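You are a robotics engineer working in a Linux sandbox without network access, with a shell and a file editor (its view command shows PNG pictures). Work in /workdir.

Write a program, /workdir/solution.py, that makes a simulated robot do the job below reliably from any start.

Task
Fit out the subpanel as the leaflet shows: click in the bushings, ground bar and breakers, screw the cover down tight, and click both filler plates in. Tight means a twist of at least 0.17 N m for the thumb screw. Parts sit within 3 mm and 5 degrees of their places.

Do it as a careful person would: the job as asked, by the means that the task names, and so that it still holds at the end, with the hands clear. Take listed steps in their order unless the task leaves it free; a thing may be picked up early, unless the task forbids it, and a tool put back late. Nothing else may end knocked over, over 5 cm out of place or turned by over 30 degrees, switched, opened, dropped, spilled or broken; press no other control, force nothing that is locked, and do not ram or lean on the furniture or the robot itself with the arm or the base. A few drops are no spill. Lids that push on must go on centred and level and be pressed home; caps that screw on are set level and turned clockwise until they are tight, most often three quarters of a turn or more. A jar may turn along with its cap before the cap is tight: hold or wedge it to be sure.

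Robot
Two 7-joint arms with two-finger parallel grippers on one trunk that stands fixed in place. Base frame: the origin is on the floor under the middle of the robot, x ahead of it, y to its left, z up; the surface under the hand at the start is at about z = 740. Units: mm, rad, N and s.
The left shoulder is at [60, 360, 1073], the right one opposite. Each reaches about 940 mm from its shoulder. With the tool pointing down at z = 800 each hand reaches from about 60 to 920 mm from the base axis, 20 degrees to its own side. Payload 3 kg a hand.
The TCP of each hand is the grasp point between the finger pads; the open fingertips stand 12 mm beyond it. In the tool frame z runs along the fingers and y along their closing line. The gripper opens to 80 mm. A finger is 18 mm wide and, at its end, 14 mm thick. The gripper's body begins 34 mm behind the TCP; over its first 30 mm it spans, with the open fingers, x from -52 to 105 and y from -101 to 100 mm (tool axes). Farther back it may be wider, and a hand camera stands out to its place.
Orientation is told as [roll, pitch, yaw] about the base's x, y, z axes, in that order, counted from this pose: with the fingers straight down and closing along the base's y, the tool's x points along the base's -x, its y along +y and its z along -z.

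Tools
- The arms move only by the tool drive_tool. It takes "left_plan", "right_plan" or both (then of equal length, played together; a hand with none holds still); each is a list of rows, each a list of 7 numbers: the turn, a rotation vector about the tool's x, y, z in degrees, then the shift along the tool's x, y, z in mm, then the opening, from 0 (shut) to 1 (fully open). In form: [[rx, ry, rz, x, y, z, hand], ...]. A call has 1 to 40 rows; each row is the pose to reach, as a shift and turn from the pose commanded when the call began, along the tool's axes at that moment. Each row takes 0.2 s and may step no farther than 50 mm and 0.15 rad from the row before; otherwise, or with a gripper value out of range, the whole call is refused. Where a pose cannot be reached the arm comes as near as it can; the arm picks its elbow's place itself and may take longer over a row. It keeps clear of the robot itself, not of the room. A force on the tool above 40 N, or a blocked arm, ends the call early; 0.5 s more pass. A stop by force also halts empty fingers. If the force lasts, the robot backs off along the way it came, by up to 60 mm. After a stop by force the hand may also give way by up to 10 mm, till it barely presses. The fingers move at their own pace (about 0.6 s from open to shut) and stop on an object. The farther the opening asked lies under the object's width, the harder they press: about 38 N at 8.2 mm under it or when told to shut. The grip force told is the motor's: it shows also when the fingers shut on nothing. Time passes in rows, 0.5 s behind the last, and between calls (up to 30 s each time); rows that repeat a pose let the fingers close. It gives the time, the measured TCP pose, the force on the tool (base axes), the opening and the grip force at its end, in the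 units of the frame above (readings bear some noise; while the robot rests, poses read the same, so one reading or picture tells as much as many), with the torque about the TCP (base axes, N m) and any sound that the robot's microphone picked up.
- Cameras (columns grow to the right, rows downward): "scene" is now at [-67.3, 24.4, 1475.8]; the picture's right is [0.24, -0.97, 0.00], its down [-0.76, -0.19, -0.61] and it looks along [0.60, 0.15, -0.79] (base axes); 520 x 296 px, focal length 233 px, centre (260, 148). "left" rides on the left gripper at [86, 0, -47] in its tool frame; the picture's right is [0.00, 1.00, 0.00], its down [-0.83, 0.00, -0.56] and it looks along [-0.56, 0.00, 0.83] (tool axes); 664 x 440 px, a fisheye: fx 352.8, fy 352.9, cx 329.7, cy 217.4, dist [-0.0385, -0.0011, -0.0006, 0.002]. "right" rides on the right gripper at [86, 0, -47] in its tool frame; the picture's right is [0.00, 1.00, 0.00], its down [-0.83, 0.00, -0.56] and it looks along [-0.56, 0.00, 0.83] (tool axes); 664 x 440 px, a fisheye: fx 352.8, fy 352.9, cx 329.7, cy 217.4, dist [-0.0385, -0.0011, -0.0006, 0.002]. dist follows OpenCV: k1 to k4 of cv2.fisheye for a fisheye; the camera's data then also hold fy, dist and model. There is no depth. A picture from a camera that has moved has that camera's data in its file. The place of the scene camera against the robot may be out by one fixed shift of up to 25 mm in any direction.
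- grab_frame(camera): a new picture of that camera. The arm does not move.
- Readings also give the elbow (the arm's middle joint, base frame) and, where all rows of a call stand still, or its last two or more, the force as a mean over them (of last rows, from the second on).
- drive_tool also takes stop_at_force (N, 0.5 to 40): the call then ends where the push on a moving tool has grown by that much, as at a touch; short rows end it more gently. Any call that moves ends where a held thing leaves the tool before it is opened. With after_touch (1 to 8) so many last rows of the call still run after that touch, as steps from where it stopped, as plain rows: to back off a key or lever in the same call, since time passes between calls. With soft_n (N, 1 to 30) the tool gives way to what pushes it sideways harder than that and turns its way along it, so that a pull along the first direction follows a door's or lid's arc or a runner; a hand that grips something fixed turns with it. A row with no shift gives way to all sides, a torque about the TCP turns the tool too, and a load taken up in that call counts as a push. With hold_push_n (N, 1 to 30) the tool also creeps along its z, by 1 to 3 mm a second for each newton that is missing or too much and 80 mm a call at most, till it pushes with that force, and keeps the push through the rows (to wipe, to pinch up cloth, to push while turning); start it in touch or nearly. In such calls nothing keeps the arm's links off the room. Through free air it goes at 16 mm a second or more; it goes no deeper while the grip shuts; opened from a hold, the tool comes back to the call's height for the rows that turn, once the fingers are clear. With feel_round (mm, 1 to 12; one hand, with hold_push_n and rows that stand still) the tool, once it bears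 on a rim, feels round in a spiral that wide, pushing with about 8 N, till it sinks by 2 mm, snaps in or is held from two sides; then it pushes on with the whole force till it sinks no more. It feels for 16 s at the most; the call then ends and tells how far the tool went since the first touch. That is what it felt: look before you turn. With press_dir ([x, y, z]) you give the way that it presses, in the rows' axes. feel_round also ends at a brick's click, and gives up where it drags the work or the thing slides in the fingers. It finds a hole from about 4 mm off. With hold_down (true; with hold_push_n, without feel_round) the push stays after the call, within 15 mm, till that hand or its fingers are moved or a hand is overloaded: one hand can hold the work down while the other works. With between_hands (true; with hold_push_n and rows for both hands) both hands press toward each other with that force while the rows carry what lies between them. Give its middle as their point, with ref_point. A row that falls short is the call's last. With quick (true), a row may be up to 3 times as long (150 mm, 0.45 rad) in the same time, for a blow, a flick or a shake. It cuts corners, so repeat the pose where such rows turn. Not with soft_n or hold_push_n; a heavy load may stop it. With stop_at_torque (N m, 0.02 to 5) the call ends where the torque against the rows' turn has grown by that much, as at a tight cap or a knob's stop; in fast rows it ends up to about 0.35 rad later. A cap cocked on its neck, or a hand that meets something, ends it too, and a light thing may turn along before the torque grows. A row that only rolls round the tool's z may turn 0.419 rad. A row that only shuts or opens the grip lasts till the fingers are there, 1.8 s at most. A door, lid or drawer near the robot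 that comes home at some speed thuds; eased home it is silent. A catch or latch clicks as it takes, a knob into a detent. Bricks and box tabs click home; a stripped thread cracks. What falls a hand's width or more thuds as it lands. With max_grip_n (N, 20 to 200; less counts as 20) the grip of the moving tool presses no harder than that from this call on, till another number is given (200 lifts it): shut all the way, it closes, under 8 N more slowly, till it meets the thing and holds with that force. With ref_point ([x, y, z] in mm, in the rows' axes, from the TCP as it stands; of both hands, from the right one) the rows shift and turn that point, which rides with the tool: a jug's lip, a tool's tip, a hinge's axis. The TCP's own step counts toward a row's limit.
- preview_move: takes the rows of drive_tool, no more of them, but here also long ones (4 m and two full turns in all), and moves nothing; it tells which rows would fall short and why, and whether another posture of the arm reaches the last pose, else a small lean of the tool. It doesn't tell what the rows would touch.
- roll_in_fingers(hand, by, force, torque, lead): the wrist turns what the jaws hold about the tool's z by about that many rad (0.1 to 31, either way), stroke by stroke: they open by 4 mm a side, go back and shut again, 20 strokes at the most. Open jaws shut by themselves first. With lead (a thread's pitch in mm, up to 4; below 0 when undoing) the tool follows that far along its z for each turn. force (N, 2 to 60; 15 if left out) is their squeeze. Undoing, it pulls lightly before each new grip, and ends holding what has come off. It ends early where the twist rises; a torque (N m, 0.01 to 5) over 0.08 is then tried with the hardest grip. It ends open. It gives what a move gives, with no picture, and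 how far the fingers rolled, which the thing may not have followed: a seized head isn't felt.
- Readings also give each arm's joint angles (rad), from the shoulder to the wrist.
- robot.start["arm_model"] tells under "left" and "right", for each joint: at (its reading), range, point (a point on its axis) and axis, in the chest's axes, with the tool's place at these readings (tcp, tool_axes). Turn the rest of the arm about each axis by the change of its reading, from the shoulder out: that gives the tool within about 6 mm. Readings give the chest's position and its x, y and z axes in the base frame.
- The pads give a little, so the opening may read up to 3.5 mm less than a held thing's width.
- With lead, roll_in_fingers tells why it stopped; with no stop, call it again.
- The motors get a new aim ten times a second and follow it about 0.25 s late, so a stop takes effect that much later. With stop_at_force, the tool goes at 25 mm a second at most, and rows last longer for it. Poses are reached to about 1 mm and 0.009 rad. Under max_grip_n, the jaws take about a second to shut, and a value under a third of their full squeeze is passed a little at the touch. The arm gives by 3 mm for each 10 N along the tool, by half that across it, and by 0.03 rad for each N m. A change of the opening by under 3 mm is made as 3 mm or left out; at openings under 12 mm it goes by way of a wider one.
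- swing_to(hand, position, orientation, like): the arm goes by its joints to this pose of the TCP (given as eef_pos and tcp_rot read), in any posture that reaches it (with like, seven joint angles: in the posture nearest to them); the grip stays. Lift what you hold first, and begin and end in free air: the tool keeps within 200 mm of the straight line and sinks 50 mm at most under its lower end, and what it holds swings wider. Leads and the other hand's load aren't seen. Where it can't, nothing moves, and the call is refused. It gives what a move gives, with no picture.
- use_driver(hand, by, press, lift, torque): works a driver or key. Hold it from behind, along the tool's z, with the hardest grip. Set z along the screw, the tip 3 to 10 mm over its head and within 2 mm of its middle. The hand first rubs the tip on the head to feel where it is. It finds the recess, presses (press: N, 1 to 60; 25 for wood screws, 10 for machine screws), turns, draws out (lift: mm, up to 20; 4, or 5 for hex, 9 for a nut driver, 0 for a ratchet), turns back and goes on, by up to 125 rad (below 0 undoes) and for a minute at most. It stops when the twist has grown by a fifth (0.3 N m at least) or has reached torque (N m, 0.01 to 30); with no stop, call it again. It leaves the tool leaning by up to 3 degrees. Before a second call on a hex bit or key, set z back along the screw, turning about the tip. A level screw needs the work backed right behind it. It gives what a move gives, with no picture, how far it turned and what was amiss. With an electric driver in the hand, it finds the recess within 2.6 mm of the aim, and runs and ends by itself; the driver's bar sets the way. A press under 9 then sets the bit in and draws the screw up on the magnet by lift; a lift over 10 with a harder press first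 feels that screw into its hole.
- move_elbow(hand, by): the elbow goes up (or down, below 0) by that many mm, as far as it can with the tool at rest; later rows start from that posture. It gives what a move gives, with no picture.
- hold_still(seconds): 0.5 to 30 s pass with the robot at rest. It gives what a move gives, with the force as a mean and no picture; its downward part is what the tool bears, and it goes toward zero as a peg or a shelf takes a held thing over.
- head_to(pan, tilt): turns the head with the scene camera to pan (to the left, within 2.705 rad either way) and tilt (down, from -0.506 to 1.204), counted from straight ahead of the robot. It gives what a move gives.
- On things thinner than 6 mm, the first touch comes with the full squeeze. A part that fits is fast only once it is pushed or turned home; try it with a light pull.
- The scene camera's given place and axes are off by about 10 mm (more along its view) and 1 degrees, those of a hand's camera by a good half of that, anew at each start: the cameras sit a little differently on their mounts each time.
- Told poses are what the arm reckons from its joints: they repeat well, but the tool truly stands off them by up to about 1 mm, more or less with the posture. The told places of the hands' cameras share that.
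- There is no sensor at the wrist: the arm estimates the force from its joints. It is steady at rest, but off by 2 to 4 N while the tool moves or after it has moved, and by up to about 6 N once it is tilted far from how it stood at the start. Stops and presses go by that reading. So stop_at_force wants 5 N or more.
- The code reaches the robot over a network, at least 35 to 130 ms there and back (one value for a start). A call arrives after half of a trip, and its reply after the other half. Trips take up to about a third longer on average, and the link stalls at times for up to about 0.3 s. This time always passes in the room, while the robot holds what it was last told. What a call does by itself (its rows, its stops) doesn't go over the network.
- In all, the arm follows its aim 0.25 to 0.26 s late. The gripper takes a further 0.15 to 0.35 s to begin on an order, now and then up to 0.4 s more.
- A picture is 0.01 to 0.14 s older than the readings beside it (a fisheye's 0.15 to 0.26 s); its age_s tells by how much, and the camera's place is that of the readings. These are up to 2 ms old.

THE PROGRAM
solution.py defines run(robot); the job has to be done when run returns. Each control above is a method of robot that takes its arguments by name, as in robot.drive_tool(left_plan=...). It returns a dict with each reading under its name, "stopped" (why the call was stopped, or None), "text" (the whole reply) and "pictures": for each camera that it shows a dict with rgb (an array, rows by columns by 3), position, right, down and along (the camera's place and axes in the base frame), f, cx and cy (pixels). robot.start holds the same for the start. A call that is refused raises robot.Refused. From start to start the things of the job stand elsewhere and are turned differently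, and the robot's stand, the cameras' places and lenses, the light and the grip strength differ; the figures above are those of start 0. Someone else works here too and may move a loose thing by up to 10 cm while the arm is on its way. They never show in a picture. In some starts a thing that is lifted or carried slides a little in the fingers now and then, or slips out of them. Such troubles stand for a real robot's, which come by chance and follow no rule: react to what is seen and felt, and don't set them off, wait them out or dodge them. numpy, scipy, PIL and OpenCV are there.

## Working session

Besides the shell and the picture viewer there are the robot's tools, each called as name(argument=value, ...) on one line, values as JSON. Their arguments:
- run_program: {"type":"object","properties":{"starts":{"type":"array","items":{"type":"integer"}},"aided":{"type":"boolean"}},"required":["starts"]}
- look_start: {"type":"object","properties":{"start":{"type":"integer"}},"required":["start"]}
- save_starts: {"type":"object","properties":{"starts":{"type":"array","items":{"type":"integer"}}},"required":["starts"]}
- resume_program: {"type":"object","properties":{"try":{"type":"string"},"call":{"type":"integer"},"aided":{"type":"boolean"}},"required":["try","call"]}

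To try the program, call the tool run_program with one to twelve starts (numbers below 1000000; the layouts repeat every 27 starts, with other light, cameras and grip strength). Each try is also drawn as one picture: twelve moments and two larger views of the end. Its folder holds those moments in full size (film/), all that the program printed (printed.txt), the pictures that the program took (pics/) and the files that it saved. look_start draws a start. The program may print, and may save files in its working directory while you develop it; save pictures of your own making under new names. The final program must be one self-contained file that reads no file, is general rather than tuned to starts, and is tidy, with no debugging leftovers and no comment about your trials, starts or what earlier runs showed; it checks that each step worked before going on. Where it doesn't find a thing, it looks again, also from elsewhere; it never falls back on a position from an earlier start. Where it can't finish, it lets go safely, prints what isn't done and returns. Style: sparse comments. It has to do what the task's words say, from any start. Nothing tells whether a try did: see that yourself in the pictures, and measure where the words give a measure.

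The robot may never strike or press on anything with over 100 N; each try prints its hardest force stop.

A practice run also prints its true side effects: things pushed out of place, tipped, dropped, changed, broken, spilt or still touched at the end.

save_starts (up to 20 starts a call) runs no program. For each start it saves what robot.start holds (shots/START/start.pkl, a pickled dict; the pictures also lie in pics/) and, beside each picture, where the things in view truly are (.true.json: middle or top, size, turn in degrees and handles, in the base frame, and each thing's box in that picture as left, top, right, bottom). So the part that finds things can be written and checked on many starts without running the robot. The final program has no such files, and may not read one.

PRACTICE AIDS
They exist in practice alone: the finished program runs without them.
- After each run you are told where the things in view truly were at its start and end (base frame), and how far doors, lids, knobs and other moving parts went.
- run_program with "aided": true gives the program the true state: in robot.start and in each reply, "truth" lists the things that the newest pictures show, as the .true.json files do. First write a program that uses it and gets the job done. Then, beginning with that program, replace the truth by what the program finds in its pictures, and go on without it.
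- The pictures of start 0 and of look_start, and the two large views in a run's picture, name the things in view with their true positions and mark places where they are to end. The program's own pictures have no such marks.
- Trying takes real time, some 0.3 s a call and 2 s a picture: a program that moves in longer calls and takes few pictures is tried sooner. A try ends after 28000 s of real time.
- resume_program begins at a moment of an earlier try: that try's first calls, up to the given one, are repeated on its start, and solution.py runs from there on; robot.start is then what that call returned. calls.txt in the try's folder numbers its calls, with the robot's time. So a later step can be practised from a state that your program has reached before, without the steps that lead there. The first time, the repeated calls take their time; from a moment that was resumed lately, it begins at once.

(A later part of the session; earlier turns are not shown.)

```bash
cd /workdir; ls -R runs/004_start0; head -60 runs/004_start0/printed.txt; cat runs/004_start0/calls.txt | cut -c1-200
```

```text
runs/004_start0:
calls.txt
film
film.png
pics
printed.txt
solution.py

runs/004_start0/film:
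00_0s.png
01_0s.png
02_0s.png
03_6s.png
04_6s.png
05_6s.png
06_6s.png
07_6s.png
08_6s.png
09_11s.png
10_11s.png
11_11s.png

runs/004_start0/pics:
000_left.json
000_left.png
000_right.json
000_right.png
000_scene.json
000_scene.png
002_left.json
002_left.png
004_left.json
004_left.png
006_left.json
006_left.png
009_left.json
009_left.png
011_left.json
011_left.png
013_left.json
013_left.png
015_left.json
015_left.png
['Refused', 'start']
{'name': 'panel cover', 'centre': [539.0, 694.0, 759.0], 'size': [328.0, 208.0, 38.0], 'yaw': 22.0, 'tilt': 0, 'foot_top_z': [740.0, 778.0]}
{'name': 'cable bushing', 'centre': [748.0, 91.0, 751.0], 'size': [28.0, 28.0, 23.0], 'yaw': 8.0, 'tilt': 0, 'foot_top_z': [740.0, 763.0]}
{'name': 'cable bushing', 'centre': [762.0, 145.0, 751.0], 'size': [28.0, 28.0, 23.0], 'yaw': 167.0, 'tilt': 0, 'foot_top_z': [740.0, 763.0]}
{'name': 'cable bushing', 'centre': [686.0, -183.0, 751.0], 'size': [28.0, 28.0, 23.0], 'yaw': 13.0, 'tilt': 0, 'foot_top_z': [740.0, 763.0]}
{'name': 'cable bushing', 'centre': [433.0, -74.0, 751.0], 'size': [28.0, 28.0, 23.0], 'yaw': 151.0, 'tilt': 0, 'foot_top_z': [740.0, 763.0]}
{'name': 'ground bar', 'centre': [730.0, 415.0, 745.0], 'size': [110.0, 10.0, 16.0], 'yaw': -106.0, 'tilt': 90, 'foot_top_z': [740.0, 750.0]}
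{'name': 'fifty amp breaker', 'centre': [676.0, -119.0, 773.0], 'size': [37.0, 76.0, 66.0], 'yaw': -89.0, 'tilt': 0, 'foot_top_z': [740.0, 806.0]}
{'name': 'thirty amp breaker', 'centre': [563.0, 73.0, 759.0], 'size': [37.0, 76.0, 66.0], 'yaw': 25.0, 'tilt': 90, 'foot_top_z': [740.0, 777.0]}
{'name': 'twenty amp breaker', 'centre': [334.0, -27.0, 749.0], 'size': [18.0, 76.0, 66.0], 'yaw': -174.0, 'tilt': 90, 'foot_top_z': [740.0, 758.0]}
{'name': 'ground fault breaker', 'centre': [605.0, -41.0, 749.0], 'size': [18.0, 76.0, 66.0], 'yaw': 18.0, 'tilt': 90, 'foot_top_z': [740.0, 758.0]}
{'name': 'fifteen amp breaker', 'centre': [745.0, -13.0, 749.0], 'size': [18.0, 76.0, 66.0], 'yaw': 87.0, 'tilt': 90, 'foot_top_z': [740.0, 758.0]}
{'name': 'twenty amp breaker', 'centre': [467.0, -238.0, 749.0], 'size': [18.0, 76.0, 66.0], 'yaw': -43.0, 'tilt': 90, 'foot_top_z': [740.0, 758.0]}
{'name': 'ground fault breaker', 'centre': [517.0, -66.0, 749.0], 'size': [18.0, 76.0, 66.0], 'yaw': -123.0, 'tilt': 90, 'foot_top_z': [740.0, 758.0]}
{'name': 'fifteen amp breaker', 'centre': [448.0, 53.0, 749.0], 'size': [18.0, 76.0, 66.0], 'yaw': -20.0, 'tilt': 90, 'foot_top_z': [740.0, 758.0]}
{'name': 'thumb screw', 'centre': [589.0, -185.0, 755.0], 'size': [25.0, 25.0, 30.0], 'yaw': -5.0, 'tilt': 0, 'foot_top_z': [740.0, 770.0]}
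{'name': 'thumb screw', 'centre': [758.0, -232.0, 755.0], 'size': [25.0, 25.0, 30.0], 'yaw': -165.0, 'tilt': 0, 'foot_top_z': [740.0, 770.0]}
1.321126937866211 [] time: 2.0
left_eef_pos: [700.3, 351.3, 1000.6]
left_tcp_rot: [-0.004, -0.498, 0.101]
left_wrist_force: [-1.4, -1.6, 0.9]
left_wrist_torque: [0.01, 0.1, 0.09]
left_finger_gap: 80.0
left_grip_force: 0.0
left_joint angles: [0.017, 0.199, -0.012, 2.192, -0.173, 0.258, 0.262]
left_elbow: [203.0, 358.8, 1366.1]
right_eef_pos: [407.7, -44.5, 1088.8]
right_tcp_rot: [0.0, 0.0, 0.0]
right_wrist_force: [-2.2, 0.6, 1.0]
right_wrist_torque: [-0.06, -0.16, -0.06]
right_finger_gap: 80.0
right_grip_force: 0.0
right_joint angles: [0.565, -0.25, 0.161, 2.297, 0.044, 1.093, 0.702]
right_elbow: [54.0, -349.1, 1399.0]
left joints allow a turn about the tool's z of: [4.538, -2.618]
chest position: [0.0, 0.0, 1073.1]
chest axes: [[1.0, 0.0, 0.0002], [0.0, 1.0, 0.0], [-0.0002, 0.0, 1.0]]
head pan, tilt: [0.246, 0.909]
1.6695513725280762 ['stopped', 'text', 'taken', 'truth', 'pictures'] taken
0.6187872886657715 [] time: 3.1
left_eef_pos: [740.1, 398.6, 961.0]
left_tcp_rot: [-0.002, -0.599, 0.096]
left_wrist_force: [-0.8, -3.1, 0.4]
left_wrist_torque: [0.31, 0.12, 0.25]
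left_finger_gap: 80.0
left_grip_force: 0.1
left_joint angles: [-0.07, 0.377, -0.005, 2.108, -0.157, 0.059, 0.175]
left_elbow: [251.9, 374.0, 1336.0]
right_eef_pos: [407.7, -44.6, 1088.9]
right_tcp_rot: [0.0, 0.0, 0.0]
right_wrist_force: [-1.0, 0.2, 0.0]
right_wrist_torque: [-0.03, -0.06, -0.03]
right_finger_gap: 80.0
right_grip_force: 0.0
right_joint angles: [0.565, -0.25, 0.161, 2.297, 0.044, 1.093, 0.702]
right_elbow: [54.0, -349.1, 1399.0]
left joints allow a turn about the tool's z of: [4.538, -2.793]
chest position: [0.0, -0.2, 1073.1]
chest axes: [[1.0, 0.0, 0.0002], [0.0, 1.0, 0.0002], [-0.0002, -0.0002, 1.0]]
head pan, tilt: [0.246, 0.909]
1 2.0 s drive_tool
2 2.1 s grab_frame
3 3.1 s drive_tool
4 3.2 s grab_frame
5 4.4 s drive_tool
6 4.5 s grab_frame
7 5.9 s drive_tool
8 6.0 s grab_frame
9 7.3 s drive_tool
10 7.4 s grab_frame
11 9.4 s drive_tool
12 9.5 s grab_frame
13 10.7 s drive_tool
14 10.8 s grab_frame
```

View /workdir/runs/004_start0/film.png

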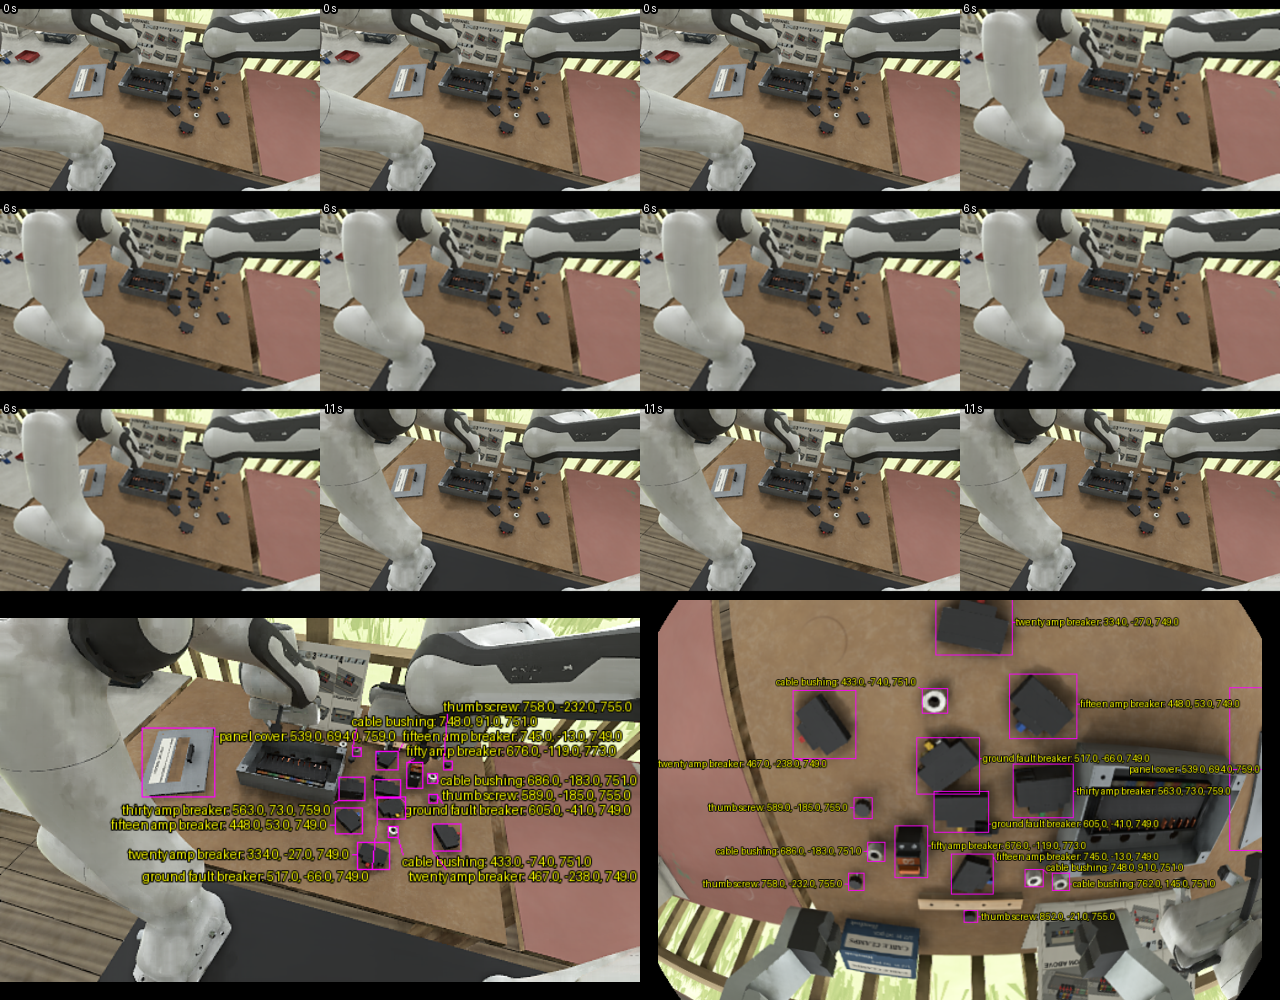

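```bash
cd /workdir; cat > show.py <<'E'
import cv2,sys,numpy as np
# show.py out scale cols files...
out,sc,cols=sys.argv[1],float(sys.argv[2]),int(sys.argv[3])
ims=[]
for f in sys.argv[4:]:
    im=cv2.imread(f)
    if 'scene' not in f and 'film' not in f and ('left' in f or 'right' in f): im=im[::-1,::-1]
    im=cv2.resize(im,None,fx=sc,fy=sc,interpolation=cv2.INTER_CUBIC)
    cv2.putText(im,f.split('/')[-1],(5,15),0,0.5,(0,255,255),1)
    ims.append(im)
H=max(i.shape[0] for i in ims);W=max(i.shape[1] for i in ims)
ims=[cv2.copyMakeBorder(i,0,H-i.shape[0],0,W-i.shape[1],0) for i in ims]
while len(ims)%cols: ims.append(np.zeros_like(ims[0]))
cv2.imwrite(out,np.vstack([np.hstack(ims[i:i+cols]) for i in range(0,len(ims),cols)]))
E
P=runs/004_start0/pics; python3 show.py v/a.png 1.3 2 $P/002_left.png $P/004_left.png $P/006_left.png $P/009_left.png $P/011_left.png $P/013_left.png
```

```text
(no output)
```

View /workdir/v/a.png

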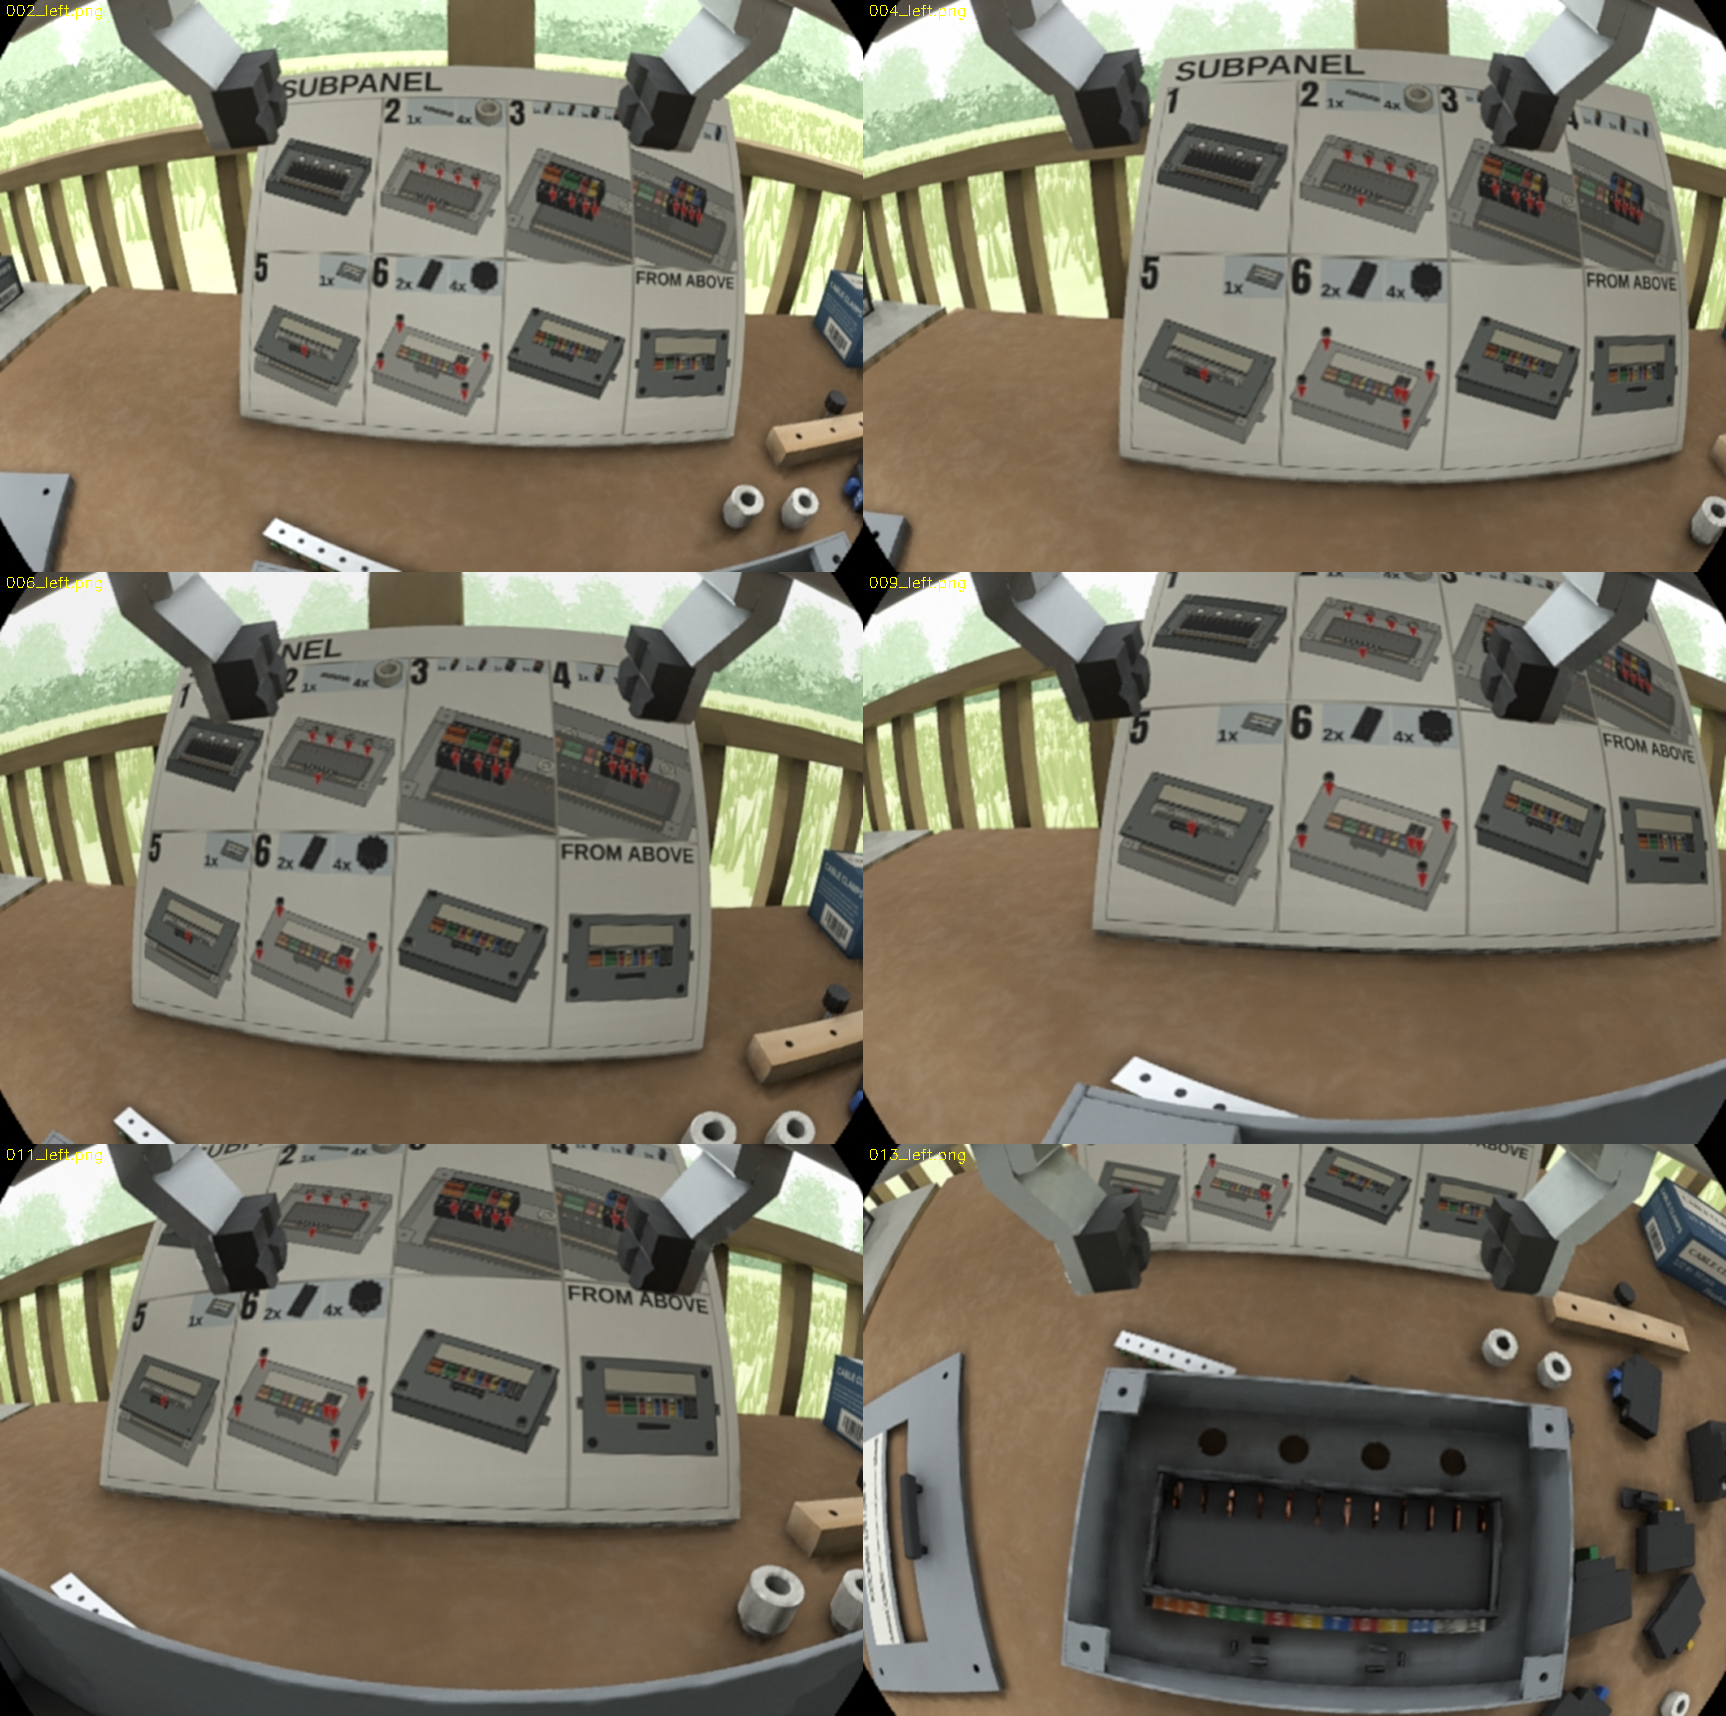

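```bash
cd /workdir; cat > xlib.py <<'E'
import numpy as np, time, pickle, cv2
from scipy.spatial.transform import Rotation as Rot
np.set_printoptions(precision=2,suppress=True,linewidth=160)
R0=np.diag([-1.,1,-1])
def rot(rpy): return Rot.from_euler('xyz',rpy).as_matrix()@R0
def rpy(R): return Rot.from_matrix(R@R0).as_euler('xyz')
def Rz(a): return Rot.from_euler('z',a).as_matrix()
def unit(v): v=np.array(v,float); return v/np.linalg.norm(v)
CAMP=np.array([86.,0,-47]); CAMR=np.array([[0,1,0],[-0.8272,0,-0.562],[-0.562,0,0.8272]]).T
class X:
    def __init__(s,robot):
        s.r=robot; st=robot.start
        if 'left_eef_pos' not in st: st=robot.hold_still(seconds=0.5)
        s.last=st
        s.cmd={h:(np.array(st[h+'_eef_pos']),rot(st[h+'_tcp_rot'])) for h in('left','right')}
        s.g={h:min(1,st[h+'_finger_gap']/80) if st[h+'_grip_force']<5 else 0 for h in('left','right')}
        s.n=0
    def rep(s,h,r,tag=''):
        extra=[l for l in r['text'].split('\n') if not l.startswith(('time','left_','right_','chest','head','left joints','right joints'))]
        print(tag,h,'t',r['time'],'p',r[h+'_eef_pos'],'rpy',r[h+'_tcp_rot'],'F',r[h+'_wrist_force'],'T',r[h+'_wrist_torque'],'gap',r[h+'_finger_gap'],r[h+'_grip_force'],'|',extra)
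    def sync(s,h):
        s.cmd[h]=(np.array(s.last[h+'_eef_pos']),rot(s.last[h+'_tcp_rot']))
    def go(s,h,p=None,R=None,g=None,step=40,n=None,hold=0,tag='',**kw):
        p0,Ra=s.cmd[h]
        p=p0 if p is None else np.array(p,float)
        R=Ra if R is None else (rot(R) if np.ndim(R)==1 else R)
        if g is not None: s.g[h]=g
        rv=Rot.from_matrix(Ra.T@R).as_rotvec(); d=Ra.T@(p-p0)
        n=n or int(max(np.linalg.norm(d)/step,np.linalg.norm(rv)/0.13))+1
        rows=[[*np.degrees(rv*k/n),*(d*k/n),s.g[h]] for k in range(1,n+1)]
        rows+=[rows[-1]]*hold
        r=s.r.drive_tool(**{h+'_plan':rows},**kw)
        s.last=r; s.cmd[h]=(p,R); s.rep(h,r,tag)
        if r['stopped'] or 'hold_push_n' in kw or 'soft_n' in kw or np.linalg.norm(np.array(r[h+'_eef_pos'])-p)>15: s.sync(h)
        return r
    def rel(s,h,d,**kw): return s.go(h,s.cmd[h][0]+np.array(d,float),**kw)
    def pic(s,c,name=None):
        r=s.r.grab_frame(camera=c); p=r['pictures'][c]
        p['tcp']=(s.last.get(c+'_eef_pos'),s.last.get(c+'_tcp_rot')); p['truth']=r.get('truth')
        name=name or f'p{s.n:02d}'; s.n+=1
        pickle.dump(p,open(f'{name}_{c}.pkl','wb')); cv2.imwrite(f'{name}_{c}.png',p['rgb'][:,:,::-1])
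        return p
    def look(s,h,tgt,dist,az,el,roll=0,name=None):
        # camera looks at tgt along azimuth az, el below the horizon
        a=np.array([np.cos(el)*np.cos(az),np.cos(el)*np.sin(az),-np.sin(el)])
        r=np.array([-np.sin(az),np.cos(az),0]); d=np.cross(a,r)
        C=np.c_[r,d,a]@Rz(roll); R=C@CAMR.T; R=Rot.from_matrix(R).as_matrix()
        p=np.array(tgt)-a*dist-R@CAMP
        s.go(h,p,R); return s.pic(h,name)
E
cat > exp.py <<'E'
def run(robot):
    x=X(robot); D=np.radians
    x.go('left',[650,352,1000],[0,-0.3,0.1])
    for tgt in ([890,400,930],[900,300,930],[910,230,930],[865,400,810],[875,300,810],[885,230,810]):
        x.look('left',tgt,170,0.1,D(15))
    x.go('left',[650,300,1000],[0,0.3,0.1])
    x.look('left',[740,300,740],280,0.1,D(100))
    x.look('left',[740,220,740],240,0.1,D(100))
    x.look('left',[730,400,740],240,0.1,D(100))
    x.look('left',[600,350,760],210,0.1,D(90))
    x.look('left',[610,230,760],210,0.1,D(90))
    x.look('left',[540,290,760],210,0.1,D(110))
    x.go('left',[500,500,1000],[0,0.3,0.1])
    x.look('left',[539,694,760],300,0.4,D(90))
    x.go('right',[700,-60,1000],[0,0.,0.3])
    x.look('right',[830,-21,750],200,0.3,D(70))
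    x.look('right',[676,-119,770],190,0.3,D(70))
    x.look('right',[517,-66,750],170,0.3,D(70))
E
cat xlib.py exp.py > solution.py
```

```text
(no output)
```

run_program(starts=[0], aided=true)

```text
start 0: the program ran to its end; ended at 35 s after 36 calls; force stops 0; side effects: none; picture: runs/005_start0/film.png
truly, at the start (base frame, mm): panel cover middle [539.0, 694.0, 759.0], turned 22.0 degrees; cable bushing middle [748.0, 91.0, 751.0], turned 8.0 degrees; cable bushing middle [762.0, 145.0, 751.0], turned 167.0 degrees; cable bushing middle [686.0, -183.0, 751.0], turned 13.0 degrees; cable bushing middle [433.0, -74.0, 751.0], turned 151.0 degrees; ground bar middle [730.0, 415.0, 745.0], turned -106.0 degrees; fifty amp breaker middle [676.0, -119.0, 773.0], turned -89.0 degrees; thirty amp breaker middle [563.0, 73.0, 759.0], turned 25.0 degrees; twenty amp breaker middle [334.0, -27.0, 749.0], turned -174.0 degrees; ground fault breaker middle [605.0, -41.0, 749.0], turned 18.0 degrees; fifteen amp breaker middle [745.0, -13.0, 749.0], turned 87.0 degrees; twenty amp breaker middle [467.0, -238.0, 749.0], turned -43.0 degrees; ground fault breaker middle [517.0, -66.0, 749.0], turned -123.0 degrees; fifteen amp breaker middle [448.0, 53.0, 749.0], turned -20.0 degrees; thumb screw middle [589.0, -185.0, 755.0], turned -5.0 degrees; thumb screw middle [758.0, -232.0, 755.0], turned -165.0 degrees
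truly, at the end (base frame, mm): panel cover middle [539.0, 694.0, 759.0], turned 22.0 degrees; cable bushing middle [748.0, 91.0, 751.0], turned 8.0 degrees; cable bushing middle [762.0, 145.0, 751.0], turned 167.0 degrees; cable bushing middle [686.0, -183.0, 751.0], turned 13.0 degrees; cable bushing middle [433.0, -74.0, 751.0], turned 151.0 degrees; ground bar middle [730.0, 415.0, 745.0], turned -106.0 degrees; fifty amp breaker middle [676.0, -119.0, 773.0], turned -89.0 degrees; thirty amp breaker middle [563.0, 73.0, 759.0], turned 25.0 degrees; twenty amp breaker middle [334.0, -27.0, 749.0], turned -174.0 degrees; ground fault breaker middle [605.0, -41.0, 749.0], turned 18.0 degrees; fifteen amp breaker middle [745.0, -13.0, 749.0], turned 87.0 degrees; twenty amp breaker middle [467.0, -238.0, 749.0], turned -43.0 degrees; ground fault breaker middle [517.0, -66.0, 749.0], turned -123.0 degrees; fifteen amp breaker middle [448.0, 53.0, 749.0], turned -20.0 degrees; thumb screw middle [589.0, -185.0, 755.0], turned -5.0 degrees; thumb screw middle [758.0, -232.0, 755.0], turned -165.0 degrees
1.9, -0.5] T [0.17, 0.06, 0.18] gap 80.0 0.1 | []
 left t 8.4 p [797.0, 391.6, 875.0] rpy [0.0, -0.715, 0.101] F [-0.3, -3.0, -0.4] T [0.32, 0.2, 0.56] gap 80.0 0.2 | []
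 left t 9.7 p [806.8, 292.4, 875.1] rpy [0.0, -0.714, 0.103] F [0.0, -1.8, -0.5] T [0.03, 0.29, 0.24] gap 80.0 0.1 | []
 left t 10.9 p [816.8, 221.0, 875.4] rpy [0.0, -0.714, 0.102] F [-0.3, -1.9, -1.3] T [0.11, 0.33, 0.31] gap 80.0 0.1 | []
 left t 14.0 p [649.9, 299.6, 999.3] rpy [-0.002, 0.298, 0.094] F [-0.5, 0.3, 0.5] T [0.13, 0.14, 0.2] gap 80.0 0.0 | []
 left t 15.9 p [737.3, 303.9, 958.1] rpy [0.004, 0.55, 0.098] F [0.1, 2.3, 0.5] T [-0.15, 0.17, 0.19] gap 80.0 0.0 | ['left hand out of reach, approached as far as the arm can: row 3 (row 3: the arm is stretched; short by 14.0 mm and 0.035 rad)']
 left t 16.8 p [737.5, 303.3, 957.1] rpy [0.003, 0.552, 0.098] F [0.6, 1.9, 0.0] T [-0.09, 0.18, 0.33] gap 80.0 0.1 | ['left hand out of reach, approached as far as the arm can: row 1 (row 1: the arm is stretched; short by 32.0 mm and 0.052 rad)']
 left t 17.7 p [735.4, 303.8, 956.4] rpy [0.003, 0.552, 0.098] F [1.1, 1.6, -0.5] T [-0.02, 0.06, 0.04] gap 80.0 0.1 | ['left hand out of reach, approached as far as the arm can: row 1 (row 1: the arm is stretched; short by 35.0 mm and 0.052 rad)']
 left t 19.5 p [645.3, 354.6, 883.3] rpy [-0.002, 0.597, 0.105] F [0.8, 2.1, 0.7] T [-0.01, -0.04, 0.16] gap 80.0 0.0 | []
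 left t 21.0 p [655.6, 234.1, 882.3] rpy [0.001, 0.599, 0.104] F [0.6, 2.1, 0.1] T [-0.09, 0.25, 0.21] gap 80.0 0.1 | []
 left t 22.5 p [624.5, 298.2, 860.0] rpy [0.0, 0.95, 0.105] F [0.5, 3.0, -1.0] T [0.02, -0.14, 0.09] gap 80.0 0.0 | []
 left t 24.6 p [500.6, 500.2, 999.4] rpy [-0.003, 0.3, 0.1] F [-0.3, 1.0, -1.5] T [0.1, 0.05, 0.06] gap 80.0 0.0 | []
 left t 27.2 p [580.8, 710.6, 972.7] rpy [0.0, 0.599, 0.405] F [0.0, 1.8, 0.2] T [-0.29, 0.28, -0.08] gap 80.0 0.1 | []
 right t 29.5 p [700.0, -59.9, 1000.4] rpy [0.0, 0.002, 0.297] F [-2.0, 0.6, 0.6] T [-0.13, -0.16, 0.21] gap 80.0 0.0 | []
 right t 31.0 p [767.0, -39.6, 934.3] rpy [0.0, 0.124, 0.302] F [-1.3, 1.3, 0.6] T [-0.29, -0.1, 0.2] gap 80.0 0.1 | ['right hand out of reach, approached as far as the arm can: row 3 (row 3: the arm is stretched; short by 18.0 mm and 0.017 rad)']
 right t 32.9 p [682.1, -117.6, 882.6] rpy [-0.001, 0.248, 0.298] F [-1.6, 0.5, 0.0] T [-0.04, -0.16, 0.17] gap 80.0 0.0 | []
 right t 34.6 p [529.7, -62.5, 843.7] rpy [-0.003, 0.246, 0.298] F [-0.6, -0.3, 1.3] T [-0.07, 0.02, 0.07] gap 80.0 0.0 | []
```

```bash
cd /workdir; P=runs/005_start0; ls $P; python3 show.py v/a.png 1.3 2 $P/p0[0-5]_left.png;  python3 show.py v/b.png 1.3 2 $P/p06_left.png $P/p09_left.png $P/p1[0-2]_left.png $P/p13_right.png; python3 show.py v/c.png 1.3 2 $P/p1[45]_right.png
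```

```text
calls.txt
film
film.png
p00_left.pkl
p00_left.png
p01_left.pkl
p01_left.png
p02_left.pkl
p02_left.png
p03_left.pkl
p03_left.png
p04_left.pkl
p04_left.png
p05_left.pkl
p05_left.png
p06_left.pkl
p06_left.png
p07_left.pkl
p07_left.png
p08_left.pkl
p08_left.png
p09_left.pkl
p09_left.png
p10_left.pkl
p10_left.png
p11_left.pkl
p11_left.png
p12_left.pkl
p12_left.png
p13_right.pkl
p13_right.png
p14_right.pkl
p14_right.png
p15_right.pkl
p15_right.png
pics
printed.txt
solution.py
```

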